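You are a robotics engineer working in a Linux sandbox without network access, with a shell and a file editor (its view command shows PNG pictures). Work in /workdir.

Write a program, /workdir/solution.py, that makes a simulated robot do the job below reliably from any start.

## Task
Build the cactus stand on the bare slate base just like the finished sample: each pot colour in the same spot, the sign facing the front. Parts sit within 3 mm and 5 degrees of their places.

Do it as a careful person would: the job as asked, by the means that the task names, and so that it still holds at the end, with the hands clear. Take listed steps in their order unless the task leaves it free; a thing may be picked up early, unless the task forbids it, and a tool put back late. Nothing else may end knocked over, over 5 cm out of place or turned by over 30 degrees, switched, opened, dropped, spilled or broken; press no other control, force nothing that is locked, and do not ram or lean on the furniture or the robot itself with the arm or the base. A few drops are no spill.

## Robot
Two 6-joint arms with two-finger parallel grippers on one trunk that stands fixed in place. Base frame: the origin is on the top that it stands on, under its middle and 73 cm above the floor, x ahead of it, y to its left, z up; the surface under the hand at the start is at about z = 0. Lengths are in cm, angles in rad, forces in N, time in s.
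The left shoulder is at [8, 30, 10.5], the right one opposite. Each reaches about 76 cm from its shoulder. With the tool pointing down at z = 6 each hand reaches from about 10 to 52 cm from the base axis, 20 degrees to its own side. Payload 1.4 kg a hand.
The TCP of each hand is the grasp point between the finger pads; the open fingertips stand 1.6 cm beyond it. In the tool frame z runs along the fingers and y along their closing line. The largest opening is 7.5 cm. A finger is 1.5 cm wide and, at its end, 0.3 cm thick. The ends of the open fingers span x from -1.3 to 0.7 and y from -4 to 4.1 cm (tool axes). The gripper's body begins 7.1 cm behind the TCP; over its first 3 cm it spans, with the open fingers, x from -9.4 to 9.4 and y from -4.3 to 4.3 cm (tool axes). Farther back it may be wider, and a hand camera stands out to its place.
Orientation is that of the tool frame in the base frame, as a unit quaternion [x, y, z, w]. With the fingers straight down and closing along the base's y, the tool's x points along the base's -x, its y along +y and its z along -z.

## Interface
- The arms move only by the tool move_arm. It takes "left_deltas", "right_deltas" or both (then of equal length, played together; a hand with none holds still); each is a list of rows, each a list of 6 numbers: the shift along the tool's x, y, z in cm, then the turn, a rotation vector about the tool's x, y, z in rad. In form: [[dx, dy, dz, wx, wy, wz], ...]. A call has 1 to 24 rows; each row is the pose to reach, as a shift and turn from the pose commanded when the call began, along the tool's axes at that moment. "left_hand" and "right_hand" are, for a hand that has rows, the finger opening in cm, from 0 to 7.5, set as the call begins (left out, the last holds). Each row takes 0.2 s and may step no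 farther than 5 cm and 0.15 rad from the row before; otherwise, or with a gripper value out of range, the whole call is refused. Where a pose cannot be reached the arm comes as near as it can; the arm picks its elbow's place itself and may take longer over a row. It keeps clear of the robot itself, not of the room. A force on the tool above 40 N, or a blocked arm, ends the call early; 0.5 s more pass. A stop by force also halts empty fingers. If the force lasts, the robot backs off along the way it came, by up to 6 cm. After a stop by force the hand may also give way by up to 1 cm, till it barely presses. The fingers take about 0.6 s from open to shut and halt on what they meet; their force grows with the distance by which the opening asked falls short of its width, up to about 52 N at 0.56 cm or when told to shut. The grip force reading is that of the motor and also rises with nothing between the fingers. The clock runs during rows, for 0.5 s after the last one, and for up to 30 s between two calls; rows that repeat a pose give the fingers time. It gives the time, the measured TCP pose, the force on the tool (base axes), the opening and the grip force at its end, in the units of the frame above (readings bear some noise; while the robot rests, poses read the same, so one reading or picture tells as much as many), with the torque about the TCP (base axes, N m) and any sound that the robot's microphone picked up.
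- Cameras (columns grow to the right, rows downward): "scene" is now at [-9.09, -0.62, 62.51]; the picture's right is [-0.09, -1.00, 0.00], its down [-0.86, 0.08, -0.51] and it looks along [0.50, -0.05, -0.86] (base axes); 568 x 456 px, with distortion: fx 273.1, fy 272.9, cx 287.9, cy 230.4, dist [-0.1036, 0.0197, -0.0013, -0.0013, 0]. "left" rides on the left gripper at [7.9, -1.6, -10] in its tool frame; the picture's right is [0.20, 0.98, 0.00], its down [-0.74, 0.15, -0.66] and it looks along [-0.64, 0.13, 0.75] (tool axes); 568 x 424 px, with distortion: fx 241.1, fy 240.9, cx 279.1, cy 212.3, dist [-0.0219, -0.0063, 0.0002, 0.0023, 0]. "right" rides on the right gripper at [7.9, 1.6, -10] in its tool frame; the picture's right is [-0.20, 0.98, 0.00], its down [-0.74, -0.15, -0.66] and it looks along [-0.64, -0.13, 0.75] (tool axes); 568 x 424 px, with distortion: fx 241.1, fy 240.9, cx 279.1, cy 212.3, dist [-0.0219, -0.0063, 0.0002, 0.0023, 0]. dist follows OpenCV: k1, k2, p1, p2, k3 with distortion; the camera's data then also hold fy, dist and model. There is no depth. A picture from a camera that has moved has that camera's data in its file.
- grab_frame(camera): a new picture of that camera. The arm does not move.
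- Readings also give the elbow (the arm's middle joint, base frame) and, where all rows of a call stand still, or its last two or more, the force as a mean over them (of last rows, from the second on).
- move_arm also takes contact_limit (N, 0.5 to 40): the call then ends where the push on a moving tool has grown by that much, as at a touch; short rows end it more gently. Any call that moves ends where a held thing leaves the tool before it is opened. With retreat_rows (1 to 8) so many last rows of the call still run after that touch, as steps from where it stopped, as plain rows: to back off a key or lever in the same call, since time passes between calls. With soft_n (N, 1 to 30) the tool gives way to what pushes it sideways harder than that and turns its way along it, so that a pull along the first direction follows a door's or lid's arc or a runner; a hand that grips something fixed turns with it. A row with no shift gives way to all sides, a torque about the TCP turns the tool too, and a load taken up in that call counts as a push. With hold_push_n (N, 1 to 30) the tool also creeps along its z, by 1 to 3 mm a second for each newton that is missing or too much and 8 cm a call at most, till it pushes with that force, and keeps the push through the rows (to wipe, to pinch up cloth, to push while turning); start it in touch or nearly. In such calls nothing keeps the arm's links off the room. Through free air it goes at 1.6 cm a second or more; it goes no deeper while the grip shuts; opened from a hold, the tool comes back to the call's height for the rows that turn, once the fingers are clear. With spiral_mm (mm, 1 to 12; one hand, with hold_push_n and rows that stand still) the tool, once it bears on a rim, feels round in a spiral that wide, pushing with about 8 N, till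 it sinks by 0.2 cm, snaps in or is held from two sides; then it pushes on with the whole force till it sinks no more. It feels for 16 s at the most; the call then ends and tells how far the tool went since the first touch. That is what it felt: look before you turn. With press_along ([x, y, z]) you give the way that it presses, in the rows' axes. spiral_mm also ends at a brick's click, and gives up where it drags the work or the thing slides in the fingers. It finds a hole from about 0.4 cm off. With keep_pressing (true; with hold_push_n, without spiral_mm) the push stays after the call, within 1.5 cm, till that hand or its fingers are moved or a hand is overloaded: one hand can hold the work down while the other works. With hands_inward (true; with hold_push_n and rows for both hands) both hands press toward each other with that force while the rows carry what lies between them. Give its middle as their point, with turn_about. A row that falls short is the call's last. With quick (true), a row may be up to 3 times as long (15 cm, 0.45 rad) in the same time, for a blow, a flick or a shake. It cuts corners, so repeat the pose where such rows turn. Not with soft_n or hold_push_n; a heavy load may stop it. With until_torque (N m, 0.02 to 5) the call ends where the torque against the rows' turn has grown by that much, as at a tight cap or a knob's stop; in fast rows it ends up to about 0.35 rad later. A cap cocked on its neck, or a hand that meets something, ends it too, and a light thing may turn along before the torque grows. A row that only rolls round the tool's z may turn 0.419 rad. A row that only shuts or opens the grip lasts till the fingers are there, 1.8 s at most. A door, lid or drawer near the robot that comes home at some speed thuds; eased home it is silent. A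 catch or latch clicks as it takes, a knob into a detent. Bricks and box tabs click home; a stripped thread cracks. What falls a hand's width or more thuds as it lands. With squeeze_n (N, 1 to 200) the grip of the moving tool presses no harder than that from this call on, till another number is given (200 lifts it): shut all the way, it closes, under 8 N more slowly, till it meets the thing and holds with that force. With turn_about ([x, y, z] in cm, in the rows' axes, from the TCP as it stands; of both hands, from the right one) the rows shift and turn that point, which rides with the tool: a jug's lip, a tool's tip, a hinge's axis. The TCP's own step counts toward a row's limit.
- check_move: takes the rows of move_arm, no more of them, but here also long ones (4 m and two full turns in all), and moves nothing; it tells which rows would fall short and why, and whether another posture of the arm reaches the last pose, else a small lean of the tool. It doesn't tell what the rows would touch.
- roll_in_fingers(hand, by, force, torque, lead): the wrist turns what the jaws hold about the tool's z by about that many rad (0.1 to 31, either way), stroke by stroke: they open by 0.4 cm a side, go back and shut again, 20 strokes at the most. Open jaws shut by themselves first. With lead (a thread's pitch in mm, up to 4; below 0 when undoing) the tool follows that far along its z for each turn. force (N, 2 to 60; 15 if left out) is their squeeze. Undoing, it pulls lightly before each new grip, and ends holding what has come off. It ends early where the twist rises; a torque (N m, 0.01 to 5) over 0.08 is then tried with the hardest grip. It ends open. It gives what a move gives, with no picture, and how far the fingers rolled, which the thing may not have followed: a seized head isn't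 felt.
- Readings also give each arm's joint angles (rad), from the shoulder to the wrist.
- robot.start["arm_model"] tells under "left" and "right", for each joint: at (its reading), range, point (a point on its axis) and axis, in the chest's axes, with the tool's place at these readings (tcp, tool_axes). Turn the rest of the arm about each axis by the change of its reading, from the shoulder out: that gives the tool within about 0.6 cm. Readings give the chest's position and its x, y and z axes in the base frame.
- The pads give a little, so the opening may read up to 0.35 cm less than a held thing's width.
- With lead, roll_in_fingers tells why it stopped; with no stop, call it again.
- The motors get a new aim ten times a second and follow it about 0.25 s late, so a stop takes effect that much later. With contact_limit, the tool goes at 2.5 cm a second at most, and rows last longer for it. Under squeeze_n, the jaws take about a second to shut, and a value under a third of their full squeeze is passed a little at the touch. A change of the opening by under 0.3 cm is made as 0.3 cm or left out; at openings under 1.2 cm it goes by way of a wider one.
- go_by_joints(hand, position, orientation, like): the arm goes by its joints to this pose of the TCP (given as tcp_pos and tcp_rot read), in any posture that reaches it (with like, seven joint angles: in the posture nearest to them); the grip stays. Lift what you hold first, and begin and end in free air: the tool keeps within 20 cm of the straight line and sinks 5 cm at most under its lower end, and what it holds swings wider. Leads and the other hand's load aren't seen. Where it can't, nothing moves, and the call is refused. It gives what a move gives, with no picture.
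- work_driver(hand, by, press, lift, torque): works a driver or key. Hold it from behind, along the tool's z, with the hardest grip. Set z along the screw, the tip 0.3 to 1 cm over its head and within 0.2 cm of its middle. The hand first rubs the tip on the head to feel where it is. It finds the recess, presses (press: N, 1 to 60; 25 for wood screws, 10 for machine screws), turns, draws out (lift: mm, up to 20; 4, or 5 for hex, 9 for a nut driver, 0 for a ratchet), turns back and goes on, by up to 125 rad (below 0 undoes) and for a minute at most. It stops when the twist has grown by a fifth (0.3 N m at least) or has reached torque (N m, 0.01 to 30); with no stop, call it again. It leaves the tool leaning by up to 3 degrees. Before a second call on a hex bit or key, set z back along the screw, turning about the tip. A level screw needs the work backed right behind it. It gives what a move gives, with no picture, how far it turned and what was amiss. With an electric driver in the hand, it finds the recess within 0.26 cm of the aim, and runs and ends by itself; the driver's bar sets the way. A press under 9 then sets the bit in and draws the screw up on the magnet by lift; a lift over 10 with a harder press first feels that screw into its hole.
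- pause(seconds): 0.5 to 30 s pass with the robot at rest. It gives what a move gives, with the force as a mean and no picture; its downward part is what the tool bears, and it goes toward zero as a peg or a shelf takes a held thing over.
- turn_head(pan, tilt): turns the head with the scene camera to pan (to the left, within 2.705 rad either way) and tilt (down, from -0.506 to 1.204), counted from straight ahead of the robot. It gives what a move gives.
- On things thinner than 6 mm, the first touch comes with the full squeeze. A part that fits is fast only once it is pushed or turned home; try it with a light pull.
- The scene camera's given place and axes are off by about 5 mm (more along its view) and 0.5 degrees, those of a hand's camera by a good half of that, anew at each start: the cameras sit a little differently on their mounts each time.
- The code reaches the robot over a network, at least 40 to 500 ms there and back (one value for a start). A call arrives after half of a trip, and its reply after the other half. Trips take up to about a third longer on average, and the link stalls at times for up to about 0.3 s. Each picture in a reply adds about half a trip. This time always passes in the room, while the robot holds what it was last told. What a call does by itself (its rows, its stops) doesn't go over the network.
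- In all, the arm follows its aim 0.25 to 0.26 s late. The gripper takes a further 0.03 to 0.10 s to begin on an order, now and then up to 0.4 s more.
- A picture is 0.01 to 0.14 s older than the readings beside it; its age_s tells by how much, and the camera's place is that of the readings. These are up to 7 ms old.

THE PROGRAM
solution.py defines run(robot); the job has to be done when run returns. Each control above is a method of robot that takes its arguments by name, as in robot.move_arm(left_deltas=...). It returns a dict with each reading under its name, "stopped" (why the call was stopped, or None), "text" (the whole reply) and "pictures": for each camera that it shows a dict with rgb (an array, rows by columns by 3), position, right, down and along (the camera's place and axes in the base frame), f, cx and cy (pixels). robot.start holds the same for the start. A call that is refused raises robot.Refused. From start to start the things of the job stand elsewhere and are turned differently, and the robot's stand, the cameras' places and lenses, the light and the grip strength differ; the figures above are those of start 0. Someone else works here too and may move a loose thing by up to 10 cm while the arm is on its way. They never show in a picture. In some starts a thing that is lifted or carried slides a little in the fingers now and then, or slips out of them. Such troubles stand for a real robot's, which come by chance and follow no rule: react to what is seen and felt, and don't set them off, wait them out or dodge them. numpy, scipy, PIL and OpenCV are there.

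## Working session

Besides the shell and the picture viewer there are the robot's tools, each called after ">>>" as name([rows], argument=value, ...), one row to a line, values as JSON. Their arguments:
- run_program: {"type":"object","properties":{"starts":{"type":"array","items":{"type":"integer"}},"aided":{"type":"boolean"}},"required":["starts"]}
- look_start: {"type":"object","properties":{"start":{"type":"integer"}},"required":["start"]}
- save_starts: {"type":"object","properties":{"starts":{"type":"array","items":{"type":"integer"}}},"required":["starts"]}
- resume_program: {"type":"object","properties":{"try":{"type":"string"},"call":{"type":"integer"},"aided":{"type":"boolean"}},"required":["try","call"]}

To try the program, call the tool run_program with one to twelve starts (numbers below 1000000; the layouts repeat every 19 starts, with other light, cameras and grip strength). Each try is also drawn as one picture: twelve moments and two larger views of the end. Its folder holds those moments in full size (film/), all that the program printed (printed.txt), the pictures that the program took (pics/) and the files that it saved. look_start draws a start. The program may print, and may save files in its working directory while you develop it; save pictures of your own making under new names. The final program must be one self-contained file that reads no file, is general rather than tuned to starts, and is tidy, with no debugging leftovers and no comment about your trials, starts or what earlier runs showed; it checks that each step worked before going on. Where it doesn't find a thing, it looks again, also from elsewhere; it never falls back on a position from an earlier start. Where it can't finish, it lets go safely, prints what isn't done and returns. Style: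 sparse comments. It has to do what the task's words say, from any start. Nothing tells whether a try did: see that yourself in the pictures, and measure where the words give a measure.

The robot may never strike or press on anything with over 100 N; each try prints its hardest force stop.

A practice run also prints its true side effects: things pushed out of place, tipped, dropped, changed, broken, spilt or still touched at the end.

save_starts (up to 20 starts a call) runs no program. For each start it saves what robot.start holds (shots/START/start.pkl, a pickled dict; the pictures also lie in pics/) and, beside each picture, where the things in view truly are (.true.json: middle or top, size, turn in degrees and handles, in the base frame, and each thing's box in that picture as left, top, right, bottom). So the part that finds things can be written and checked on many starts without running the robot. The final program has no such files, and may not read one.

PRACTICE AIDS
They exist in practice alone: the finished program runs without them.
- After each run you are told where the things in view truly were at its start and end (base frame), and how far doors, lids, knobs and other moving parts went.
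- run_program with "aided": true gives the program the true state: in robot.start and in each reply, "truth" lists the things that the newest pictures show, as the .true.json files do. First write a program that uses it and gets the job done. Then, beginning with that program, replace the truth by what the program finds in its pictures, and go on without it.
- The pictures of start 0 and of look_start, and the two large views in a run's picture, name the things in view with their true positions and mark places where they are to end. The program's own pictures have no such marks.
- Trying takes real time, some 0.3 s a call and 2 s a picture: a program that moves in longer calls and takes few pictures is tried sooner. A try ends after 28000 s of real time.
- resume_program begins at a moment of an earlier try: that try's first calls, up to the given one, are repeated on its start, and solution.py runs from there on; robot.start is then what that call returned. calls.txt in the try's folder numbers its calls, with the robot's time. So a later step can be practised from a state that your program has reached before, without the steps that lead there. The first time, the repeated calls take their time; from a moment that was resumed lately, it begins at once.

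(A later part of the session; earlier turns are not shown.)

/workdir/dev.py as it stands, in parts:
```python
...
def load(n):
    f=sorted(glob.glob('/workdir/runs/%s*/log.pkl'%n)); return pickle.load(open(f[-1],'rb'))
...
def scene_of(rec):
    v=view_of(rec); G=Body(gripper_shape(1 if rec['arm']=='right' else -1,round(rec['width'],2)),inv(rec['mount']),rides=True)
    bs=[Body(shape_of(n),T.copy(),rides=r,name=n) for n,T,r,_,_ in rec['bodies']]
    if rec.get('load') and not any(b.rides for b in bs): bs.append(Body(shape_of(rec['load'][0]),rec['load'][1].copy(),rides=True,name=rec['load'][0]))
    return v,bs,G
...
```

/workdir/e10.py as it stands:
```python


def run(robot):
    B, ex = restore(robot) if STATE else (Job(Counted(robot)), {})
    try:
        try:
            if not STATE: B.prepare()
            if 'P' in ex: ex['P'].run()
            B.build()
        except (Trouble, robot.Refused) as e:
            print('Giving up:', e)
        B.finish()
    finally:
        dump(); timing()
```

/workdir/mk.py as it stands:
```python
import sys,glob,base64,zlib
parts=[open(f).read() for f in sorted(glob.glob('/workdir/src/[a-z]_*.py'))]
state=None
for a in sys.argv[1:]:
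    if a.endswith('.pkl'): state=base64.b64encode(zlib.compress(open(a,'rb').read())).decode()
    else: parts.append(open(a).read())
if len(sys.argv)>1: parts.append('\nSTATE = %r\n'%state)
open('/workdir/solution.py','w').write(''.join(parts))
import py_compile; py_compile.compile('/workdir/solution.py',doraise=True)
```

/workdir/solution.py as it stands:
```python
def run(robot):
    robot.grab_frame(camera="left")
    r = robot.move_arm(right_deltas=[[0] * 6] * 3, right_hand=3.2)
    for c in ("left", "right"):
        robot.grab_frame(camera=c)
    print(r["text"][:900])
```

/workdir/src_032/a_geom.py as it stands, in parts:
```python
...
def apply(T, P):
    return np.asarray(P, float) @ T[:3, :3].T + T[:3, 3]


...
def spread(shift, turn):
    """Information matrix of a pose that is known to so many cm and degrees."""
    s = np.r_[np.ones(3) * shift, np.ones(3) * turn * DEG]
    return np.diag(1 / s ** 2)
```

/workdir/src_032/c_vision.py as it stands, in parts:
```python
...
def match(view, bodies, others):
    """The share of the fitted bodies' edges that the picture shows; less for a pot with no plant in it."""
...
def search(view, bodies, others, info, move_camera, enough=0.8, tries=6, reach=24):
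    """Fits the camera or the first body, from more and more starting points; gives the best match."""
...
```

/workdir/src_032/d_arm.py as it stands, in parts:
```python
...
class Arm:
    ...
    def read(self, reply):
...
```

>>> resume_program(try="032_start125", call=555)

```text
start 125: the program ran to its end; ended at 834 s after 4 calls; force stops 0; side effects: cs shelf2 is still touched; picture: runs/035_start125/film.png
truly, at the start (base frame, cm): bare slate base middle [31.5, -10.8, 0.8], turned -84.0 degrees; stepped side panel middle [44.8, 9.5, 7.2], turned -90.0 degrees; stepped side panel middle [44.8, 4.5, 7.2], turned -90.0 degrees; plant shelf board middle [25.7, 6.2, 0.4], turned 61.0 degrees; plant shelf board middle [35.0, 9.6, 0.4], turned 94.0 degrees; plant shelf board middle [12.7, -2.7, 0.4], turned 127.0 degrees; red-potted cactus middle [12.5, -14.1, 1.5], turned 113.0 degrees; pink-potted cactus middle [14.0, -27.1, 2.3], turned -71.0 degrees; yellow-potted cactus middle [17.0, -22.7, 1.7], turned -82.0 degrees; blue-potted cactus middle [41.9, -22.9, 1.5], turned -78.0 degrees; black-potted cactus middle [43.1, -18.7, 2.3], turned -22.0 degrees; white-potted cactus middle [23.2, -30.6, 2.0], turned -6.0 degrees; little shop sign middle [41.5, -7.5, 1.7], turned -90.0 degrees; white eaves frame middle [42.3, 25.5, 0.4], turned -90.0 degrees; gold finial middle [41.6, 35.5, 1.3], turned 90.0 degrees; finished sample stand middle [46.0, -36.2, 7.5], turned -109.0 degrees
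truly, at the end (base frame, cm): bare slate base middle [31.5, -10.8, 0.8], turned -84.0 degrees; stepped side panel middle [31.5, -4.6, 7.5], turned -84.0 degrees; stepped side panel middle [32.6, -16.1, 7.5], turned -84.0 degrees; plant shelf board middle [34.4, -10.0, 8.8], turned 96.0 degrees; plant shelf board middle [28.1, -10.9, 4.0], turned 96.0 degrees; plant shelf board middle [31.3, -10.5, 6.4], turned 96.0 degrees; red-potted cactus middle [31.5, -12.9, 7.8], turned 91.0 degrees; pink-potted cactus middle [34.2, -7.6, 11.0], turned -50.0 degrees; yellow-potted cactus middle [17.0, -22.7, 1.7], turned -82.0 degrees; blue-potted cactus middle [41.9, -22.9, 1.5], turned -78.0 degrees; black-potted cactus middle [34.7, -12.4, 11.0], turned -65.0 degrees; white-potted cactus middle [31.0, -8.1, 8.3], turned 39.0 degrees; little shop sign middle [41.5, -7.5, 1.7], turned -90.0 degrees; sample card middle [55.0, -8.0, 2.1], turned -90.0 degrees; finished sample stand middle [46.0, -36.2, 7.5], turned -109.0 degrees; glazed roof middle [27.3, 26.0, 3.2], turned -90.0 degrees
t: 832.7
left_tcp_pos: [21.96, 0.69, 15.06]
left_tcp_rot: [0.434, 0.813, -0.206, 0.33]
left_contact_force: [1.3, -2.9, 1.4]
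left_mean force: [2.06, -2.27, 1.59]
left_wrist_torque: [0.06, 0.08, -0.02]
left_gripper_width: 7.49
left_gripper_force: 0.0
left_joint angles: [1.07, -0.309, 0.0, 2.145, 0.506, 1.587, 0.084]
left_elbow: [3.09, 35.3, 35.7]
right_tcp_pos: [31.48, -13.37, 8.48]
right_tcp_rot: [-0.069, 0.976, 0.006, 0.206]
right_contact_force: [0.1, -0.4, 1.9]
right_mean force: [0.53, 0.55, 1.06]
right_wrist_torque: [-0.01, 0.04, -0.03]
right_gripper_width: 3.23
right_gripper_force: 0.0
right_joint angles: [0.628, -0.049, 0.0, 2.039, 0.789, 1.777, 0.449]
right_elbow: [6.59, -29.59, 36.89]
right joints allow a turn about the tool's z of: [1.571, -2.618]
chest position: [-0.02, 0.01, 10.49]
chest axes: [[1.0, 0.0, 0.0], [0.0, 1.0, 0.0], [0.0, 0.0, 1.0]]
head pan, tilt: [-0.15, 0.949]
```

```bash
cd /workdir && python mk.py x_dev.py e10.py
cat > t27.py <<'E'
exec(open('/workdir/dev.py').read())
for d in sorted(glob.glob('/workdir/runs/03[0-2]_*')):
    L=pickle.load(open(d+'/log.pkl','rb')); out=[]
    for i,r in enumerate(L):
        if r['tag']=='press':
            j=max(k for k in range(i) if L[k]['tag']=='load' and L[k]['arm']==r['arm']); n,T=L[j]['load']
            if not n.startswith('pot'): continue
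            g=max(k for k in range(i) if L[k]['tag']=='grip')
            first=min(k for k in range(g,i) if L[k]['tag']=='load')
            s=max(k for k in range(i) if L[k]['tag']=='stand' and L[k]['arm']==r['arm'])
            base=L[s]['bodies'][0][1]
            def low(T,rec): return min(apply(inv(rec['mount']@T),np.array([(x,y,1.6) for x in(.55,-.54) for y in (1.1,-1.1)]))[:,2])
            tips=apply(inv(base)@r['tool'],np.array([(x,y,1.6) for x in(.55,-.54) for y in (1.1,-1.1)]))[:,2].min()
            top=min((4.4,6.8,9.2),key=lambda z:abs(tips-.4-z))
            out.append('%.2f/%.2f/%.2f f%.0f'%(low(L[first]['load'][1],L[first])-.5,low(T,L[j])-.5,tips-top,r['force'][2]))
    print(d[-12:],' | '.join(out))
E
python t27.py
```

```text
030_start101 
030_start102 
030_start104 
030_start105 0.41/0.52/0.48 f5 | 0.37/0.46/0.43 f5 | 0.46/0.70/0.75 f7 | 0.58/0.52/0.56 f6 | 0.42/0.53/0.53 f6 | 0.37/0.43/0.50 f6
030_start107 0.44/0.45/0.53 f5 | 0.35/0.14/0.10 f6 | 0.33/0.55/0.51 f6 | 0.52/0.32/0.26 f3 | 0.49/0.32/0.28 f4 | 0.49/0.41/0.44 f3
030_start110 0.52/0.55/0.53 f9 | 0.49/0.40/0.37 f4 | 0.53/0.55/0.61 f4 | 0.35/0.29/0.26 f5 | 0.38/0.42/0.50 f2 | 0.37/0.36/0.40 f2
030_start111 0.35/0.37/0.40 f4 | 0.39/0.37/0.42 f4 | 0.50/0.56/0.57 f2 | 0.41/0.19/0.16 f4 | 0.62/0.47/0.46 f2 | 0.45/0.53/0.52 f4
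/030_start96 0.38/0.42/0.36 f8 | 0.40/0.34/0.39 f2 | 0.44/0.48/0.49 f5 | 0.45/0.38/0.45 f4 | 0.47/0.37/0.44 f4 | 0.46/0.61/0.50 f4
031_start101 0.40/0.51/0.55 f5 | 0.52/0.54/0.60 f6 | 0.40/0.63/0.66 f8 | 0.37/0.45/0.51 f4 | 0.52/0.60/0.62 f3 | 0.32/0.41/0.41 f5
031_start102 0.45/0.47/0.45 f7 | 0.57/0.66/0.62 f5 | 0.44/0.57/0.63 f5 | 0.53/0.51/0.42 f5 | 0.43/0.30/0.27 f6 | 0.44/0.44/0.49 f3
031_start104 0.38/0.35/0.39 f4 | 0.47/0.47/0.43 f3 | 0.46/0.56/0.64 f4 | 0.48/0.51/0.56 f6 | 0.57/0.62/0.64 f3 | 0.36/0.44/0.42 f4
031_start112 
032_start112 0.37/0.41/0.46 f7 | 0.26/0.26/0.27 f5 | 0.38/0.43/0.49 f5 | 0.44/0.37/0.42 f8 | 0.33/0.38/0.41 f5 | 0.45/0.45/0.46 f4
032_start113 0.55/0.77/0.77 f6 | 0.46/0.50/0.50 f2 | 0.38/0.44/0.51 f7 | 0.47/0.47/0.44 f4 | 0.49/0.36/0.33 f6 | 0.38/0.41/0.46 f6
032_start125 0.37/0.48/0.56 f7 | 0.51/0.56/0.61 f4 | 0.48/0.52/0.57 f4 | 0.37/0.22/0.17 f7 | 0.56/0.57/0.63 f4 | 0.48/0.53/0.55 f10
032_start128 0.56/0.62/0.55 f6 | 0.34/0.07/0.13 f6 | 0.52/0.65/0.68 f6 | 0.36/0.42/0.45 f5 | 0.38/0.47/0.48 f6 | 0.48/0.54/0.57 f4
```

```bash
cd /workdir && grep -n "pot_0_-1" runs/032_start112/log.txt; sed -n '/pot_0_-1/,/snapshot .* sign/p' runs/032_start112/log.txt | grep -v "^[0-9]* stand" | cut -c1-130 | awk 'NR<=75'
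```

```text
360:354 snapshot 590 pot_0_-1 
354 snapshot 590 pot_0_-1 
355 plan ('pot', 0, -1) pot 9 r cost=0.7 lean=24. turn=0.
356 part pot 9 r score=0.88 d=[-0.08,-0.06,0.03,-0.,-0.,-0.] n=130.
357 part pot 9 r score=0.92 d=[0.04,-0.,0.01,-0.,-0.01,0.] n=129.
358 settle r k=1. e=[-0.08,-0.06,-0.12,-0.24,0.5,0.09]
359 part pot 9 r score=0.84 d=[0.03,0.02,-0.05,-0.01,-0.,0.] n=126.
360 settle r k=1. e=[-0.03,-0.03,0.09,0.34,-0.46,-0.23]
361 grip r w=1.94 e=[-0.02,-0.03,0.09,0.34,-0.46,-0.23] f=[-0.7,-0.5,0.3]
362 load r score=0.87 loose=5. d=[0.05,-0.01,0.05,0.04,-0.9,-0.] n=79. w=1.94
363 load r score=0.94 loose=5. d=[-0.,-0.01,0.,0.06,0.01,0.] n=81. w=1.94
365 aside l score=0.74 s2=0.83 d=[0.15,0.,-0.06,0.06,-0.05,-0.] sd=[0.05,0.06,0.05] n=42.
366 snapshot 611 hover 
367 load r score=0.9 loose=5. d=[-0.01,-0.03,-0.02,-0.09,-0.02,-0.] n=80. w=1.94
369 aside l score=0.73 s2=0.81 d=[-0.06,-0.01,0.04,-0.02,0.02,0.] sd=[0.05,0.06,0.05] n=47.
370 settle r k=0. e=[0.2,0.09,0.2,0.24,-0.4,-0.04]
371 settle r k=2. e=[-0.05,-0.01,0.09,-0.15,0.38,-0.81]
372 load r score=0.89 loose=5. d=[-0.02,-0.04,-0.01,-0.28,0.6,0.] n=80. w=1.94
374 aside l score=0.65 s2=0.81 d=[-0.04,-0.,0.01,-0.03,0.02,0.] sd=[0.05,0.06,0.05] n=47.
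375 settle r k=0. e=[0.03,0.03,0.08,0.19,-0.28,-0.9]
376 aligned r e=[0.04,0.01,0.66,0.19,-0.42,0.9] f=[-0.7,1.2,2.4]
377 tap r e=[-0.11,-0.02,0.37,-0.13,0.5,1.42] f=[0.4,0.2,2.2]
378 tap r e=[-0.12,-0.02,0.21,-0.32,0.85,1.42] f=[1.2,-0.5,3.5]
379 load r score=0.91 loose=5. d=[0.01,-0.03,0.01,-0.22,-0.09,-0.] n=80. w=1.94
381 aside l score=0.75 s2=0.8 d=[0.01,0.,0.,0.03,-0.03,0.] sd=[0.05,0.06,0.05] n=51.
382 settle r k=0. e=[0.06,0.08,0.07,-0.41,0.35,0.38]
383 settle r k=1. e=[-0.01,0.06,-0.04,-0.68,0.8,0.89]
384 load r score=0.92 loose=5. d=[-0.01,-0.02,-0.,-0.13,0.15,-0.] n=80. w=1.94
386 aside l score=0.72 s2=0.82 d=[-0.01,-0.,0.01,0.03,-0.03,0.] sd=[0.05,0.06,0.05] n=50.
387 settle r k=0. e=[0.04,0.,-0.06,-0.65,0.72,0.64]
388 aligned r e=[0.03,0.03,0.8,1.02,-1.43,-0.64] f=[2.8,1.1,1.4]
389 tap r e=[-0.1,-0.03,0.43,0.48,-0.43,-0.64] f=[0.3,0.3,1.9]
390 tap r e=[-0.1,-0.02,0.25,0.36,-0.19,-0.61] f=[0.9,0.2,2.4]
391 load r score=0.92 loose=5. d=[0.,-0.02,-0.,-0.05,-0.12,0.] n=79. w=1.94
393 aside l score=0.67 s2=0.82 d=[0.01,0.,-0.01,0.04,-0.03,0.] sd=[0.05,0.06,0.04] n=49.
394 settle r k=0. e=[-0.11,0.03,-0.22,-0.32,0.82,-0.27]
395 settle r k=1. e=[-0.03,0.01,0.06,-0.16,0.04,0.32]
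396 load r score=0.91 loose=5. d=[0.,-0.03,0.,-0.35,0.01,0.] n=81. w=1.94
398 aside l score=0.69 s2=0.81 d=[-0.01,-0.,0.01,0.02,-0.02,0.] sd=[0.05,0.06,0.06] n=51.
399 settle r k=0. e=[-0.02,0.04,0.07,0.14,-0.05,0.45]
400 aligned r e=[0.1,-0.01,0.68,0.23,-0.65,-0.45] f=[-1.4,-0.7,0.4]
401 tap r e=[0.02,-0.05,0.42,-0.15,0.05,-0.44] f=[-0.5,0.8,0.8]
402 tap r e=[-0.1,-0.11,0.2,-0.38,0.48,-0.44] f=[1.9,0.7,2.3]
403 load r score=0.88 loose=5. d=[-0.,-0.02,0.,-0.07,0.1,0.] n=78. w=1.94
405 aside l score=0.72 s2=0.81 d=[0.01,0.,-0.01,0.03,-0.02,0.] sd=[0.05,0.06,0.05] n=50.
406 settle r k=0. e=[0.16,0.01,0.11,-0.35,-0.23,-0.35]
407 settle r k=2. e=[-0.01,0.01,0.08,-0.16,0.18,-1.29]
408 load r score=0.87 loose=5. d=[-0.01,-0.02,0.,-0.13,0.25,-0.] n=79. w=1.94
410 aside l score=0.6 s2=0.81 d=[0.02,0.,-0.02,0.,-0.01,0.] sd=[0.06,0.06,0.05] n=47.
411 settle r k=0. e=[-0.01,0.01,0.13,-0.01,-0.,-1.33]
412 aligned r e=[0.08,0.03,0.62,0.39,-0.69,1.33] f=[-0.5,-0.6,2.1]
413 tap r e=[0.01,-0.,0.45,0.16,-0.27,1.35] f=[0.2,0.7,1.6]
414 tap r e=[-0.13,-0.06,0.19,-0.04,0.2,1.4] f=[0.5,1.6,2.9]
415 aside l score=0.53 s2=0.78 d=[-0.04,0.,0.02,0.01,-0.01,0.] sd=[0.08,0.06,0.08] n=34.
416 load r score=0.87 loose=5. d=[0.01,-0.03,0.01,-0.12,-0.33,0.] n=77. w=1.94
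418 aside l score=0.65 s2=0.76 d=[-0.04,-0.,0.02,-0.,-0.,0.] sd=[0.08,0.06,0.07] n=35.
419 settle r k=0. e=[0.17,0.12,0.08,-0.26,0.41,0.1]
420 settle r k=1. e=[-0.06,-0.01,0.04,-0.6,0.94,0.22]
421 load r score=0.91 loose=5. d=[-0.,-0.03,0.,-0.23,0.12,0.] n=81. w=1.94
423 aside l score=0.78 s2=0.76 d=[-0.01,-0.,0.,0.01,-0.01,0.] sd=[0.06,0.06,0.06] n=37.
424 settle r k=0. e=[-0.05,-0.,0.03,-0.44,0.87,0.22]
425 aligned r e=[0.12,0.04,0.72,0.81,-1.57,-0.22] f=[2.2,0.2,2.3]
426 tap r e=[0.03,-0.01,0.45,0.42,-0.83,-0.22] f=[-1.,0.3,2.9]
427 tap r e=[-0.12,-0.09,0.22,0.2,-0.4,-0.24] f=[1.7,0.7,2.7]
428 load r score=0.9 loose=5. d=[0.01,-0.01,0.,-0.06,-0.22,-0.] n=79. w=1.94
430 aside l score=0.44 s2=0.74 d=[0.01,0.,-0.01,0.02,-0.01,-0.] sd=[0.07,0.06,0.07] n=34.
431 settle r k=0. e=[0.12,0.07,0.13,-0.11,0.1,0.16]
432 settle r k=2. e=[-0.,0.05,-0.05,-0.22,0.66,-0.93]
433 load r score=0.91 loose=5. d=[-0.01,-0.02,0.,-0.12,0.18,-0.] n=80. w=1.94
435 aside l score=0.63 s2=0.76 d=[0.33,0.01,-0.2,0.03,-0.01,-0.] sd=[0.12,0.06,0.08] n=26.
436 settle r k=0. e=[-0.29,0.01,0.13,-0.1,0.37,-1.19]
437 settle r k=3. e=[-0.04,0.,0.08,0.31,0.19,-2.53]
438 load r score=0.87 loose=5. d=[-0.05,-0.06,-0.03,-0.22,1.01,0.] n=77. w=1.94
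440 aside l score=0.47 s2=0.76 d=[0.02,0.,-0.01,0.02,-0.01,-0.] sd=[0.08,0.05,0.06] n=24.
441 settle r k=0. e=[-0.02,0.03,0.11,0.45,-0.81,-2.59]
442 aligned r e=[0.09,0.01,0.64,-0.05,0.13,2.59] f=[-0.3,0.5,0.9]
```

```bash
cd /workdir && cat > t28.py <<'E'
exec(open('/workdir/dev.py').read())
import re
for d in sorted(glob.glob('/workdir/runs/03[0-2]_*')):
    out=[];end=False
    for l in open(d+'/log.txt'):
        if re.match(r'\d+ snapshot \d+ end',l): out.append('||')
        m=re.match(r'\d+ placed (\w+) ?(\d*) . ok=(\d)\. score=([\d.]+) d=\[(.*)\] n=(\d+)',l)
        if m and m[1] in('pot','sign'): out.append('%s%s%s:%s/%s'%('' if m[3]=='1' else '!',m[1][0],m[2],m[4][1:],m[6]))
    if out: print(d[-12:],' '.join(out))
E
python t28.py; cat src/h_bench.py src/i_survey.py
```

```text
030_start105 p9:.92/111 p4:.94/107 p6:.95/110 p7:.91/110 p8:.81/108 p5:.91/112 !s:.62/117 !s:.83/221 !s:.93/226 !s:.89/224 s:.86/162 || p9:.78/96 p4:.85/97 p6:.86/102 p7:.84/92 p8:.8/94 p5:.74/96 !s:.83/192 s:.99/246
030_start107 p6:.94/109 p11:.93/107 p14:.9/105 p8:.94/111 p7:.76/101 p10:.86/110 s:.85/187 || p6:.85/98 p11:.85/99 p14:.85/103 p8:.85/99 p7:.79/106 p10:.88/106 s:.57/192
030_start110 p10:.88/104 p6:.94/109 p7:.98/114 p9:.89/110 p11:.88/112 p8:.95/115 s:.82/168 || p10:.87/107 p6:.83/99 p7:.94/110 p9:.79/91 p11:.86/101 p8:.92/104 s:.91/209
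030_start111 p9:.95/114 p6:.92/110 p10:.95/112 p7:.95/114 p11:.9/113 p8:.9/113 s:.72/167 || p9:.85/99 p6:.81/110 p10:.91/114 p7:.88/103 p11:.88/105 p8:.97/111 s:.75/187
/030_start96 p8:.76/92 p10:.92/109 p9:.82/96 p7:.87/105 p6:.9/108 p12:.84/102 s:.77/118 || p8:.78/97 p10:.8/99 p9:.74/92 p7:.79/89 p6:.69/94 p12:.88/97 s:.68/150
031_start101 p11:.95/113 p7:.93/109 p13:.99/113 p8:.93/110 p6:.91/112 p9:.93/112 s:.88/179 || p11:.85/101 p7:.84/96 p13:.9/105 p8:.81/93 p6:.66/85 p9:.82/100 s:.88/210
031_start102 p5:.93/114 p8:.94/108 p6:.89/107 p4:.91/110 p7:.87/107 p9:.91/107 s:.79/168 || p5:.68/98 p8:.87/100 p6:.89/102 p4:.81/95 p7:.74/92 p9:.75/93 s:.92/208
031_start104 p6:.94/115 p8:.93/109 p10:.92/109 p7:.83/111 p12:.85/111 p9:.9/113 s:.83/173 || p6:.8/106 p8:.86/105 p10:.88/107 p7:.88/105 p12:.93/99 p9:.86/97 !s:.86/207 s:.9/250
032_start112 p12:.92/115 p6:.93/109 p10:.98/114 p7:.8/104 p8:.9/114 p9:.92/115 !s:.8/164 s:.6/185 || p12:.77/101 p6:.9/101 p10:.89/107 p7:.78/88 p8:.88/98 p9:.92/101 s:.88/213
032_start113 p8:.9/111 p11:.97/111 p9:.97/114 p6:.93/110 p10:.87/113 p7:.9/110 s:.79/175 || p8:.78/103 p11:.85/103 p9:.86/101 p6:.8/94 p10:.61/85 p7:.9/101 s:.94/206
032_start125 p8:.8/99 p6:.85/97 p7:.8/96 p9:.78/97 p10:.76/102 p11:.95/113 s:.89/180 || p8:.7/93 !p6:.37/95 p7:.68/87 p9:.74/92 p10:.62/84 p11:.74/93 s:.87/207 !p6:.32/85 p6:.58/89
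032_start128 p10:.93/107 p6:.93/108 p9:.82/95 p8:.75/102 p11:.78/102 p7:.82/104 s:.86/203 || p10:.68/97 p6:.78/98 p9:.8/97 p8:.71/90 p11:.67/89 p7:.85/94 s:.83/207


# ---------------------------------------------------------------- the bench: what is where, and getting about

class Bench:
    def __init__(self, robot):
        self.robot = robot
        self.arms = self.left, self.right = Arm(robot, "left"), Arm(robot, "right")
        self.things, self.built, self.calibrated = {}, {}, []
        self.furniture = [Body(post_shape(2.3, 70), pose(R=rot(-0.145 * EY))), Body(post_shape(4.5, 5), pose())]
        self.furniture += [Body(post_shape(4.5, 16), flat_pose(*arm.points[0, :2], 0)) for arm in self.arms]

    @property
    def base(self):
        return self.things["base"]

    def loose(self, shape):
        return [b for b in self.things.values() if b.shape is shape and b not in self.built.values()]

    def obstacles(self, *skip):
        return self.furniture + [b for b in self.things.values() if b not in skip]

    def other(self, arm):
        return self.arms[arm is self.left]

    def travel(self, arm, goal, margin=1.5, opening=None, alone=True):
        """Goes to joint angles around everything known; if alone, the other arm is parked first."""
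        if alone:
            self.park(self.other(arm))
        load = arm.load and (arm.load.shape, arm.mount @ arm.load.T)
        bodies = self.obstacles() + [self.other(arm).as_body()]
        corners = route(arm, arm.q, goal, bodies, max(arm.width, opening or 0), load, margin)
        if corners is None:
            raise Blocked(f"no free way for the {arm.name} hand")
        arm.follow(resample(arm, corners, *((2.5, 0.09) if load else (3.5, 0.11))), opening)

    def vantages(self, arm, subjects, spans, leans):
        """Joint angles at which the camera, with open fingers, tells where the subjects are, the best first."""
        partner = self.other(arm).as_body()
        fingers = Body(gripper_shape(arm.side, 7.5), inv(arm.mount), rides=True)
        scene = list(dict.fromkeys([fingers, partner, *subjects, *self.things.values()]))
        centre = np.mean([apply(b.T, b.shape.centre) for b in subjects], 0)
        away, view, found = centre - arm.points[0], copy.copy(arm.lens), []
        for turn, lean, span in itertools.product(range(-120, 121, 20), leans, spans):
            axes = tool_axes(np.arctan2(away[1], away[0]) + turn * DEG, lean * DEG)
            q, off = arm.solve(looking_at(arm, centre, axes, span, 16 * DEG), margin=0.08)
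            if off > 3 or clearance(arm, q, self.obstacles(), 7.5, floor=3) < 2.5 or \
                    distance(arm_points(arm, q, 7.5, None), [partner, Body(partner.shape, shifted(partner.T, -2.5 * EZ))]) < 3.5:
                continue
            view.T, cost = arm.tool_at(q) @ arm.mount, 0.002 * np.abs(q - arm.q).max()
            for b in subjects:
                e = outline(view, b, scene, 0.5)
                J, weight = edge_slopes(view, b, e)[0], np.minimum(e["size"] / 3, 1.5) / (1 + 4 * (e["kind"] == CREASE))
                known = spread(1, 10) if b.info is None else b.info
                left = np.diag(np.linalg.inv(J.T @ (J * weight[:, None]) + known))
                cost += np.sqrt(left[:3].sum() + 16 * left[3:].sum() * (b.shape is not POT))
                if b.info is not None:
                    cost += 0.15 * (1 - len(J) / max(len(outline(view, b, [b])["P"]), 1))
            found.append((cost, q))
        return [q for _, q in sorted(found, key=lambda f: f[0])]

    def turn_to(self, arm, subjects, spans, tried, leans=(15, 30, 45)):
        """Takes the camera to a view of the subjects that isn't among those tried; false if there is none."""
        fresh = (q for q in self.vantages(arm, subjects, spans, leans)
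                 if all(a is not arm or np.abs(q - old).max() > 0.25 for a, old in tried))
        for q in itertools.islice(fresh, 4):
            tried.append((arm, q))
            with contextlib.suppress(Blocked):
                self.travel(arm, q, 2.5, 7.5, alone=False)
                return True
        return False

    def look_over(self, subjects, spans, tried, leans=(15, 30, 45)):
        """Parks one arm and turns the other, the nearer if it can, to the subjects; gives that arm."""
        for arm in sorted(self.calibrated, key=lambda arm: np.linalg.norm(subjects[0].T[:3, 3] - arm.points[0])):
            self.park(self.other(arm))
            if self.turn_to(arm, subjects, spans, tried, leans):
                return arm
        return None

    @staticmethod
    def rest(arm):
        return np.array([-0.8, 0.05, 1.35, 1.45, 1.57, 0.0])

    def park(self, arm):
        if np.abs(arm.q - self.rest(arm)).max() > 0.2:
            self.travel(arm, self.rest(arm), 2.0, alone=False)

    def clear_view(self):
        for arm in self.arms:
            back = arm.solve(pose(arm.points[0] * [1, 1, 0] + [22, 0, 15], tool_axes(0, 5 * DEG)), arm.q)[0]
            arm.follow(resample(arm, [arm.q, back, self.rest(arm)], 3.5, 0.11))

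    def calibrate(self, arm):
        """Learns an arm's errors from pictures of the bare base; true if enough of them showed it."""
        base, arm.errors = self.base, USUAL.copy()
        cal, centre = Calibration(arm, base.T), apply(base.T, BASE_TOP * EZ)
        away = centre - arm.points[0]
        heading, candidates = np.arctan2(away[1], away[0]), []
        for turn, lean, bend, span in itertools.product((0, -45, 45, -95, 95), (-10, 10, 30), (5, 25, 40), (19, 25)):
            axes = rot(EZ * heading) @ rot(-EY * bend * DEG) @ tool_axes(turn * DEG, lean * DEG)
            goal = looking_at(arm, centre, axes, span)
            if goal[2, 3] > 7:
                q, off = arm.solve(goal, margin=0.1)
                if off < 0.1 and clearance(arm, q, self.obstacles(), 7.5, floor=2.5) > 3:
                    candidates.append(q)
        plan, views = cal.choose(candidates, 8), []
        while plan:
            q = plan.pop(int(np.argmin([np.abs(q - arm.q).max() for q in plan])))
            self.travel(arm, q, 3.0, 7.5)
            view = arm.picture()
            if not views:
                seat_camera(arm, [view])
                view.T = arm.tool @ arm.mount
            views.append(view)
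            info = np.linalg.inv(cal.doubt(arm.q) * 1.5 + np.linalg.inv(spread(0.1, 0.3)))
            others = [arm.fingers()] + [b for b in self.things.values() if b is not base]
            score = search(view, [base], others, info, True, 0.85, 12, 24 if len(cal.shots) > 2 else 48)
            if score > 0.7:
                cal.add(inv(base.T) @ view.T, view.cov)
            note("calibrate", arm, view, [base], score=score, )  #DEBUG
            if len(views) - len(cal.shots) > 3:
                break
        return len(cal.shots) > 4


# ---------------------------------------------------------------- finding the parts and reading the sample

POT_PLACES = [("pot", level, side) for level in (2, 1, 0) for side in (1, -1)]
PLACES = [("panel", 1), ("panel", -1), ("board", 0), ("board", 1), ("board", 2)] + POT_PLACES + [("sign",)]


def describe(place):
    what, *at = place
    level = [("low", "middle", "top")[at[0]]] if what in ("board", "pot") else []
    side = ["left" if at[-1] > 0 else "right"] if what in ("panel", "pot") else []
    return " ".join(level + side + [what])


def pocket(stand, place):
    _, level, side = place
    return nudge(stand, [SLOT_X + STEP_X[level], side * POCKET_Y, BASE_TOP + STEP_Z[level] + BOARD_TOP - POCKET, 0, 0, 0])


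def apart(A, B):
    return np.linalg.norm(A[:2, 3] - B[:2, 3])


class Survey(Bench):
    def __init__(self, robot):
        super().__init__(robot)
        self.count, self.wanted, self.empty, self.racked = 0, {}, [], []

    def add(self, name, shape, T):
        if shape in (PANEL, BOARD, POT):
            self.count += 1
            name = f"{name} {self.count}"
        body = self.things[name] = Body(shape, T, name=name)
        return body

    def due(self, what):
        return [place for place in PLACES if place[0] == what and place not in self.built]

    def overviews(self):
        """Pictures of the table from more and more places."""
        for arm in self.arms:
            self.park(arm)
        for pan, tilt in ((-0.15, 0.95), (-0.45, 0.85), (0.2, 1.05)):
            self.robot.turn_head(pan=pan, tilt=tilt)
            yield View(self.robot.grab_frame(camera="scene")["pictures"]["scene"]), []
        behind_shoulders = [arm.points[0, :2] + (8, -7 * arm.side) for arm in (self.right, self.left)]
        for spot in [behind_shoulders[0], (24, -22), (42, -26), (20, 4), (36, 6), (52, -6), behind_shoulders[1]]:
            arm = self.look_over([Body(POT, flat_pose(*spot, 0))], (25, 31), [], (-5, 8, 20))
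            if arm:
                yield arm.picture(), [arm.fingers()]

    @staticmethod
    def covered(view, point, bodies):
        return not view.inside(view.project(point), 8) or hidden(view, apply(inv(view.T), [point]), bodies)[0]

    def chart_fixtures(self, chart):
        if "rack" not in self.things:
            for _, T in chart.find(rack_pattern(), 40, 0.58)[:1]:
                self.furniture += [Body(NEIGHBOURS, T), Body(POSTER, nudge(T, [7.7, 13.8, 0, 0, 0.48, 0]))]
                self.racked = [self.add("panel", PANEL, nudge(T, [0, y, RACK_TOP, 0, 0, 0])) for y in (RACK_Y, -RACK_Y)]
                self.racked += [self.add("rack", RACK, T), *self.furniture[-2:]]
        if "holder" not in self.things:
            for _, T in chart.find(holder_pattern(), 40, 0.62)[:1]:
                self.add("holder", HOLDER, T)
                self.add("sign", SIGN, shifted(T, HOLDER_FLOOR * EZ))

    def chart_base(self, chart):
        panels, levels = ([place[1] for place in self.built if place[0] == what] for what in ("panel", "board"))
        for score, T in chart.find(stand_pattern(panels, levels), 60, 0.45 if self.built else 0.68):
            if "base" not in self.things:
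                self.add("base", BASE, T)
            elif apart(T, self.base.T) > 13 or "sample" in self.things and apart(T, self.things["sample"].T) < 6:
                continue
            elif apart(T, self.base.T) > 1.5 or abs(yaw_of(inv(T) @ self.base.T)) > 6 * DEG:
                shift = T @ inv(self.base.T)
                for b in [self.base, *self.built.values()]:
                    b.T = shift @ b.T
            else:
                return
            if not self.built:
                search(chart.view, [self.base], (), spread([0.3, 0.3, 0.01], [0.01, 0.01, 2]), False, 0.6, 0)
            return

    def chart_loose(self, view, hiders, name, shape, found, count):
        """Takes the best finds as the loose parts of a kind; what was known of one that hasn't moved is kept."""
        hiders = hiders + [arm.as_body() for arm in self.arms if not hiders]
        old = self.loose(shape)
        screens = hiders + [b for b in self.things.values() if b not in old]
        kept = [b for b in old if b.tint is not None or
                not b.missed and (b.T[2, 3] > 2 or self.covered(view, b.T[:3, 3] + EZ, screens))]
        for b in old:
            if b not in kept:
                del self.things[b.name]
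        for _, T in sorted(found, key=lambda f: 0.3 * sum(s is shape and apart(f[1], E) < 1.5 for s, E in self.empty) - f[0]):
            top = T[:3, 3] + (POT_TOP if shape is POT else BOARD_TOP) * EZ
            if len(kept) < count and not self.covered(view, top, hiders + list(self.things.values())) \
                    and distance(np.r_[T[:3, 3], 0.8][None], self.obstacles()) > 0 \
                    and sum(s is shape and apart(T, E) < 1.5 for s, E in self.empty) < 2:
                same = [b for b in old if b not in kept and not b.missed and apart(b.T, T) < 1.5 and
                        (shape is POT or abs(np.sin(yaw_of(inv(T) @ b.T))) < 0.15)]
                kept.append(same[0] if same else self.add(name, shape, T))
                self.things[kept[-1].name] = kept[-1]

    def chart_sample(self, chart):
        known = [b for b in self.things.values() if b.shape not in (SAMPLE, POT)]
        for _, T in chart.find(stand_pattern((1, -1), (0, 1, 2)), 60, 0.42):
            if distance(np.c_[apply(T, circle(0, 0, 0.5, 4, 8)), np.ones(8)], known) > 0:
                if "sample" not in self.things or apart(T, self.things["sample"].T) > 2:
                    self.add("sample", SAMPLE, T)
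                return

    def count_due(self, shape):
        """How many loose parts of a shape there should be."""
        held = sum(bool(arm.load) and arm.load.shape is shape for arm in self.arms)
        return len(self.due("pot" if shape is POT else "board")) - held

    def missing(self, needs):
        short = {name: len(self.loose(shape)) < self.count_due(shape) for name, shape in (("boards", BOARD), ("pots", POT))}
        return [name for name in needs if short.get(name, name not in self.things)]

    def survey(self, *needs):
        """Looks over the table until the needed things are found."""
        for view, hiders in self.overviews():
            chart, boards, pots = Chart(view), self.count_due(BOARD), self.count_due(POT)
            self.chart_fixtures(chart)
            self.chart_base(chart)
            found = chart.find(board_pattern(), 90, 0.42)
            self.chart_loose(view, hiders, "board", BOARD, [f for f in found if f[0] > 0.49], boards)
            self.chart_sample(chart)
            self.chart_loose(view, hiders, "board", BOARD, found, boards)
            self.chart_loose(view, hiders, "pot", POT, chart.find_pots(0.45), pots and pots + 2)
            note("survey", None, view, [b for b in self.things.values()], things=[(b.name, *b.T[:2, 3].round(1).tolist(), round(yaw_of(b.T) / DEG)) for b in self.things.values()])  #DEBUG
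            if not self.missing(needs):
                return
        raise Trouble(f"the {' and the '.join(self.missing(needs))} can't be found")

    def find(self, *needs):
        if self.missing(needs):
            self.survey(*needs)

    def base_stayed(self):
        view, seen = next(self.overviews())[0], Body(BASE, self.base.T.copy())
        score = search(view, [seen], (), spread([0.3, 0.3, 0.01], [0.01, 0.01, 2]), False, 0.6, 0)
        note("stayed", None, view, [seen], score=score, d=gap(self.base.T, seen.T) * [1, 1, 1, 57, 57, 57])  #DEBUG
        return score > 0.45 and np.linalg.norm(gap(self.base.T, seen.T) * [1, 1, 1, 8, 8, 8]) < 0.6

    def face(self, stand, skip=0):
        """Puts a hand's camera before a stand, and gives that arm."""
        found = []
        for arm, turn, lean, span in itertools.product(self.calibrated, (0, 15, -15, 30, -30), (30, 22, 38), (26, 31)):
            axes = tool_axes(yaw_of(stand) + turn * DEG, lean * DEG)
            q, off = arm.solve(looking_at(arm, apply(stand, 7.5 * EZ), axes, span, 22 * DEG), margin=0.08)
            if off < 1 and clearance(arm, q, self.obstacles(), 7.5, floor=4) > 3:
                found.append((abs(turn) / 15 + abs(lean - 30) / 8 + span / 4 + abs(q[0]), arm, q))
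        if not found:
            raise Trouble("no hand can look at the stand from the front")
        _, arm, q = sorted(found, key=lambda f: f[0])[min(3 * skip, len(found) - 1)]
        self.travel(arm, q, 2.5, 7.5)
        return arm

    def read_sample(self):
        """Notes which colour of pot stands in each place."""
        for attempt in range(4):
            sample = self.things["sample"]
            arm = self.face(sample.T, attempt)
            view, before = arm.picture(), sample.T
            score = search(view, [sample], [arm.fingers()], spread([1, 1, 0.3], [0.7, 0.7, 3.5]), False, 0.8, 8, 32)
            pots = [Body(POT, pocket(sample.T, place), name="pot") for place in POT_PLACES]
            tints = np.array([pot_tint(view, pot) for pot in pots])
            note("sample", arm, view, [sample] + pots, score=score, d=gap(before, sample.T), tints=tints)  #DEBUG
            if score > 0.6 and pdist(tints).min() > 0.2:
                self.wanted = dict(zip(POT_PLACES, tints))
                return
            sample.T = before
            self.survey("sample")
        raise Trouble("the sample can't be read")

    def inspect_pots(self):
        """Looks closely at what may be pots, for their colours, until there are enough."""
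        tried = []
        for _ in range(12):
            known = [b for b in self.loose(POT) if b.tint is not None]
            pending = [b for b in self.loose(POT) if b.tint is None]
            if len(known) >= self.count_due(POT):
                for b in pending:
                    del self.things[b.name]
                return
            if not pending:
                self.survey("pots")
                continue
            group = [b for b in pending[:6 - len(known)] if apart(b.T, pending[0].T) < 11] or pending[:1]
            arm = self.look_over(group, (20, 25), tried)
            if arm:
                self.inspect(arm, pending)
            if pending[0].tint is None:
                self.empty.append((POT, self.things.pop(pending[0].name).T))
        raise Trouble("not all pots can be found")

    def inspect(self, arm, pots):
        view = arm.picture()
        for pot in pots:
            before, others = pot.T, [arm.fingers()] + [b for b in self.things.values() if b is not pot]
            near = np.linalg.norm(pot.in_camera(view)[:3, 3]) < 33
            if near and len(outline(view, pot, others, 0.5)["P"]) > 0.85 * len(POT.points(inv(pot.in_camera(view))[:3, 3])[0]):
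                score = search(view, [pot], others, spread([0.6, 0.6, 0.25], [0.1, 0.1, 0.01]), False, 0.85, 4, 20)
                note("inspect " + pot.name, arm, view, [pot], score=score, d=gap(before, pot.T)[:3], tint=pot_tint(view, pot), planted=planted(view, pot))  #DEBUG
                if score > 0.5 and all(apart(pot.T, b.T) > 1.8 for b in self.loose(POT) if b.tint is not None):
                    pot.tint, pot.missed = pot_tint(view, pot), 0
                else:
                    pot.T = before

    def pot_for(self, place):
        """The loose pot that matches the sample's pot in that place."""
        self.inspect_pots()
        places, pots = self.due("pot"), self.loose(POT)
        rows, columns = linear_sum_assignment(cdist([self.wanted[p] for p in places], [b.tint for b in pots]) ** 2)
        return pots[columns[list(rows).index(places.index(place))]]
```

```bash
cd /workdir && cat > t29.py <<'E'
import re,glob
for d in sorted(glob.glob('/workdir/runs/03[0-2]_*')):
    out=[];on=False
    for l in open(d+'/log.txt'):
        if re.match(r'\d+ snapshot \d+ sign',l): on=True
        if re.match(r'\d+ snapshot \d+ end',l): on=False
        if not on: continue
        t=l.split()[1]
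        m=re.search(r'lean=\[(.*)\]',l)
        if t=='stand' and m: out.append(m[1])
        if t in('tap','press','placed','aligned'): out.append(t[0:2].upper()+('' if t!='press' else re.search(r'f=(\S+)',l)[1]))
    if out: print(d[-12:],' '.join(out[-14:]))
E
python t29.py
```

```text
030_start105 0.15,0.31 0.18,0.26 0.07,0.16 AL TA 0.29,0.15 0.32,0.24 0.37,0.35 AL TA 0.71,0.57 PR[-1.7,1.9,5.3] 0.63,1.17 PL
030_start107 0.1,0.14 0.23,0.24 0.11,0.23 AL TA 0.21,0.65 AL TA 0.19,0.33 PR[1.1,0.7,5.8] -0.42,-0.3 PR[1.,-1.6,9.6] -1.18,-1. PL
030_start110 0.42,0.48 AL TA TA TA 0.3,0.54 AL TA 0.05,0.91 PR[0.8,-0.5,7.] 0.89,1.39 PR[-1.9,-1.7,11.8] 1.64,1.33 PL
030_start111 0.24,0.75 0.23,0.8 AL TA TA 0.24,0.69 0.28,0.54 AL TA TA 0.06,0.39 PR[2.3,0.6,8.2] -0.24,0.12 PL
/030_start96 -0.,1.11 0.02,0.76 0.05,0.71 AL TA TA 0.05,0.89 0.15,1. AL TA 0.24,0.23 PR[1.5,0.7,8.9] -0.26,0.41 PL
031_start101 TA TA 0.19,0.48 0.47,0.33 0.48,0.15 AL TA TA 0.15,0.53 PR[2.2,-1.1,7.4] 0.24,0.46 PR[0.,0.1,11.7] 0.17,-0.11 PL
031_start102 0.39,0.39 AL TA TA 0.36,0.52 AL TA TA 0.14,0.1 PR[4.4,1.6,10.3] -0.52,-0.28 PR[2.5,0.4,14.4] -0.83,-0.59 PL
031_start104 0.27,0.92 AL TA 0.33,0.91 0.38,0.92 0.27,0.95 AL TA 0.38,0.25 PR[1.6,2.4,8.4] -1.44,-0.08 PR[2.5,0.9,16.7] -1.66,0.27 PL
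032_start112 AL TA TA 0.23,0.72 0.19,0.51 AL TA TA -0.04,0.23 PR[1.6,1.1,9.4] -0.07,0.35 PL -0.09,0.16 PL
032_start113 0.5,0.72 AL TA 0.46,0.69 0.42,0.65 0.37,0.75 AL TA 0.36,0.32 PR[2.9,3.,9.2] -0.75,-0.06 PR[2.4,-0.2,15.2] -1.27,0.19 PL
032_start125 -0.08,-0.02 0.01,0. AL TA 0.14,0.13 -0.01,0.21 0.21,0.36 AL TA TA 0.39,0.45 PR[3.3,1.3,11.7] 0.35,0.53 PL
032_start128 -0.08,0.49 0.1,0.56 AL TA TA 0.26,0.64 0.4,0.58 AL TA TA 0.19,0.11 PR[3.5,1.3,9.7] -0.55,0.17 PL
```

```bash
cd /workdir && ls runs/032_start125/film runs/032_start125/pics | head -30; cat runs/032_start125/printed.txt; ls runs/032_start125/pics | tail -3; ls runs/032_start125/pics | grep -c true
```

```text
runs/032_start125/film:
00_0s.png
01_30s.png
02_70s.png
03_107s.png
04_157s.png
05_244s.png
06_342s.png
07_571s.png
08_669s.png
09_787s.png
10_972s.png
11_1122s.png

runs/032_start125/pics:
000_left.json
000_left.png
000_right.json
000_right.png
000_scene.json
000_scene.png
010_scene.json
010_scene.png
014_left.json
014_left.png
018_left.json
018_left.png
022_left.json
022_left.png
026_left.json
The stand is built.
wall 1968 cpu 223 {'go_by_joints': (2, 2), 'check_move': (178, 266), 'move_arm': (370, 1051), 'turn_head': (3, 3), 'grab_frame': (191, 420)}
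796_right.png
799_right.json
799_right.png
0
```

```bash
cd /workdir && cat > t30.py <<'E'
exec(open('/workdir/dev.py').read())
for d in sorted(glob.glob('/workdir/runs/'+(sys.argv[1] if len(sys.argv)>1 else '03[0-2]_*'))):
    L=pickle.load(open(d+'/log.pkl','rb')); out=[]
    for i,r in enumerate(L):
        if r['tag']=='placed sign':
            s=max(k for k in range(i) if L[k]['tag']=='stand')
            v,bs,G=scene_of(L[s]); base=bs[0]
            told=v.T.copy()
            sg=[b for b in bs if b.name=='sign'][0]; 
            sg.T=r['bodies'][0][1].copy()
            for it in range(3):
                for b in bs[1:]: b.info=spread(0.02,[3,.1,.15]) if b.shape is PANEL else spread([.03,.3,.02],.2) if b.shape is BOARD else spread([.1,.3,.1],[1,.2,1])
                fit(v,bs,[G],spread(.2,.5),(4,3,2),told)
            top=[b for b in bs if b.shape is BOARD][-1]
            out.append('lean %s top y%.2f sign %s'%(np.round([gap(base.T,b.T)[3]/DEG for b in bs if b.shape is PANEL],1),gap(base.T,top.T)[1],(gap(base.T,sg.T)[:3]-[POST_X+SLOT_X,0,BASE_TOP+POST_Z-FORK-NOTCH]).round(2)))
    if out: print(d[-12:],' | '.join(out[:1]+out[-1:]))
E
python t30.py
```

```text
030_start105 lean [0.6 0.3] top y-0.08 sign [-0.3  -0.03 -0.06] | lean [1.  0.7] top y-0.10 sign [ 0.06 -0.17  0.22]
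030_start107 lean [1.6 0.4] top y-0.07 sign [0.02 0.13 0.05] | lean [ 0.1 -0. ] top y0.00 sign [-0.03 -0.02 -0.1 ]
030_start110 lean [3.2 1.2] top y-0.20 sign [ 0.07 -0.37  0.1 ] | lean [0.3 0.6] top y-0.04 sign [ 0.06 -0.06  0.11]
030_start111 lean [-0.   0.3] top y-0.00 sign [ 0.03 -0.18 -0.07] | lean [0.  0.2] top y-0.02 sign [0.1  0.   0.04]
/030_start96 lean [-0.5  0.6] top y-0.03 sign [0.02 0.02 0.02] | lean [-0.4  0.8] top y-0.02 sign [-0.23 -0.06  0.19]
031_start101 lean [-0.1 -0.3] top y-0.05 sign [ 0.04 -0.18  0.13] | lean [0.  0.4] top y-0.02 sign [ 0.39 -0.06 -0.21]
031_start102 lean [0.7 0.3] top y-0.06 sign [ 0.01 -0.01  0.03] | lean [-0.3 -0.3] top y0.04 sign [ 0.14 -0.02 -0.01]
031_start104 lean [-0.2  1. ] top y-0.13 sign [ 0.07 -0.15 -0.01] | lean [-0.1  0.1] top y-0.02 sign [ 0.15 -0.09  0.01]
032_start112 lean [0.7 0.6] top y-0.07 sign [ 0.06 -0.36 -0.15] | lean [-0.1  0.2] top y-0.01 sign [ 0.2  -0.03 -0.07]
032_start113 lean [0.4 0.8] top y-0.06 sign [ 0.07 -0.02 -0.01] | lean [0.1 0.1] top y-0.02 sign [ 0.16 -0.08 -0.  ]
032_start125 lean [1.  0.5] top y-0.13 sign [ 0.01 -0.1   0.07] | lean [0.2 1.1] top y-0.03 sign [ 0.28 -0.08 -0.08]
032_start128 lean [0.  0.8] top y-0.05 sign [ 0.08 -0.15  0.1 ] | lean [-0.3  0.2] top y-0.08 sign [ 0.24 -0.03 -0.02]
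```

```bash
cd /workdir && cat p1.py && python - <<'E'
import json,glob
for s in range(19):
    out={}
    for f in glob.glob(f'/workdir/shots/{s}/**/*.true.json',recursive=True):
        t=json.load(open(f))
        for o in (t if isinstance(t,list) else t.get('things',t)):
            if 'card' in o['name'] or 'panel' in o['name'] or 'board' in o['name']: out[(o['name'][:12],tuple(o.get('middle',o.get('top'))))]=o
    pan=[k[1] for k in out if 'side' in k[0]]; ry=sum(p[1] for p in pan)/len(pan)
    print(s,[(k[0],round(k[1][0]-44.8,1),round(k[1][1]-ry,1),o['size'] if 'card' in k[0] else o.get('turn',o.get('turned'))) for k,o in out.items() if 'card' in k[0] or 'shelf' in k[0] and k[1][0]>48])
E
```

```text
exec(open('/workdir/dev.py').read())
import json
class R:
    def __init__(s,k):
        s.start=pickle.load(open(f'/workdir/shots/{k}/start.pkl','rb')); s.truth=json.load(open(f'/workdir/shots/{k}/pics/000_scene.true.json'))['things']
def world(k):
    B=Job(R(k)); ps=[]
    for t in B.robot.truth:
        if 'yaw' not in t: continue
        x,y,z=t['centre']; n=t['name']; T=flat_pose(x,y,(t['yaw']+90)*DEG)
        if 'bare slate' in n: B.add('base',BASE,T)
        elif 'side panel' in n: ps.append(T); B.add('panel',PANEL,shifted(T,1.35*EZ))
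        elif 'shelf board' in n: B.add('board',BOARD,T)
        elif 'shop sign' in n: B.add('sign',SIGN,shifted(T,.3*EZ)); B.add('holder',HOLDER,T)
        elif 'potted' in n: B.add('pot',POT,T).tint=n
        elif 'sample' in n.lower() and t['size'][2]>10: B.add('sample',SAMPLE,T)
    T=pose((ps[0][:3,3]+ps[1][:3,3])/2); B.add('rack',RACK,T); B.furniture+=[Body(NEIGHBOURS,T),Body(POSTER, nudge(T, [7.7, 13.8, 0, 0, 0.48, 0]))]
    if k==17: B.add('pot',POT,flat_pose(13.2,-37.8,0)).tint='pink'
    for A in B.arms: A.motor=B.rest(A); A.width=7.5
    return B
def test(B,p,P,seat):
    s=' %s %.1f/%d/%.1f'%(P.arm.name[0],P.cost,round(np.arctan2(P.grasp[:2,2]@-P.grasp[:2,0]/np.linalg.norm(P.grasp[:2,0]),-P.grasp[2,2])/DEG),P.opening); arm,g,at=P.arm,P.grasp,P.start
    try:
        op=P.opening; p.T=at; q1=B.stand_off(arm,at@g,7,op); q2=B.stand_off(arm,at@g,2.5,op); bodies=B.obstacles()+[B.other(arm).as_body()]
        if route(arm,B.rest(arm),q1,bodies,7.5,None,1.8) is None: s+=' R1'
        if route(arm,q1,q2,bodies,op,None,.5) is None: s+=' R2'
        bodies.remove(p); K=KINDS[p.shape]
        q3=arm.solve(shifted(at@g,K.lift*EZ))[0]; q4=arm.solve(seat@flat_pose(0,0,P.turn,K.rims[0]+1.5)@g)[0]
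        if route(arm,q3,q4,bodies,K.width,(p.shape,inv(g)),1.5) is None: s+=' R3'
    except Trouble: s+=' NOROOM'
    return s
if __name__=='__main__':
  for k in map(int,sys.argv[1:]):
    B=world(k); t=time.time(); out=[]
    B.workplace=Delaunay(np.vstack([apply(b.T,b.shape.corners)[:,:2] for b in B.things.values()]))
    for place in PLACES:
        parts={'panel':lambda:[max(B.loose(PANEL),key=lambda b:b.T[1,3])],'board':lambda:B.candidates(place),'pot':lambda:B.loose(POT)[:1],'sign':lambda:B.loose(SIGN)}[place[0]]()
        if not parts: continue
        ok=[(B.plan(p,p.T,B.seat(place),7 if p.shape in (POT,BOARD) else 99),p) for p in parts]; ok=[o for o in ok if o[0]]
        if ok:
            P,p=ok[0]; s=place[0][:2]+str(p.T[:2,3].round())+test(B,p,P,B.seat(place))
            if P.cost>3 or 'R' in s: out.append(s)
        else:
            p=parts[0]; out.append(place[0][:2]+' relay '+str(p.T[:2,3].round()))
            B.take=lambda part,P: setattr(B,'P',P)
            B.lower=lambda arm,T: out.append(test(B,p,B.P,T@flat_pose(0,0,-B.P.turn))+str(T[:2,3]))
            try: B.relay(p,place)
            except Trouble as e: out.append(str(e))
        p.T=B.seat(place); B.built[place]=p
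    print(k,round(time.time()-t),'|'.join(out),flush=True)Traceback (most recent call last):
  File "<stdin>", line 7, in <module>
TypeError: 'NoneType' object is not iterable
```

```bash
cd /workdir && python - <<'E'
import json,glob
for s in range(19):
    out={}
    for f in glob.glob(f'/workdir/shots/{s}/pics/*.true.json'):
        for o in json.load(open(f))['things']:
            if 'centre' in o and any(w in o['name'] for w in ('card','panel','board')): out[(o['name'],tuple(o['centre']))]=o
    pan=[k[1] for k in out if 'side' in k[0]]; ry=sum(p[1] for p in pan)/len(pan)
    print(s,round(ry,1),[(k[0][:16],round(k[1][0]-44.8,1),round(k[1][1]-ry,1),o['size'] if 'card' in k[0] else o.get('yaw')) for k,o in out.items() if 'card' in k[0] or 'shelf' in k[0] and k[1][0]>48])
E
```

```text
0 7.0 []
1 7.0 []
2 7.0 []
3 7.0 []
4 12.0 []
5 7.0 []
6 7.0 []
7 7.0 []
8 12.0 []
9 7.0 []
10 7.0 []
11 7.0 []
12 7.0 []
13 2.0 [('plant shelf boar', 14.4, 3.5, 117.0)]
14 7.0 []
15 7.0 []
16 2.0 []
17 -3.0 []
18 7.0 []
```

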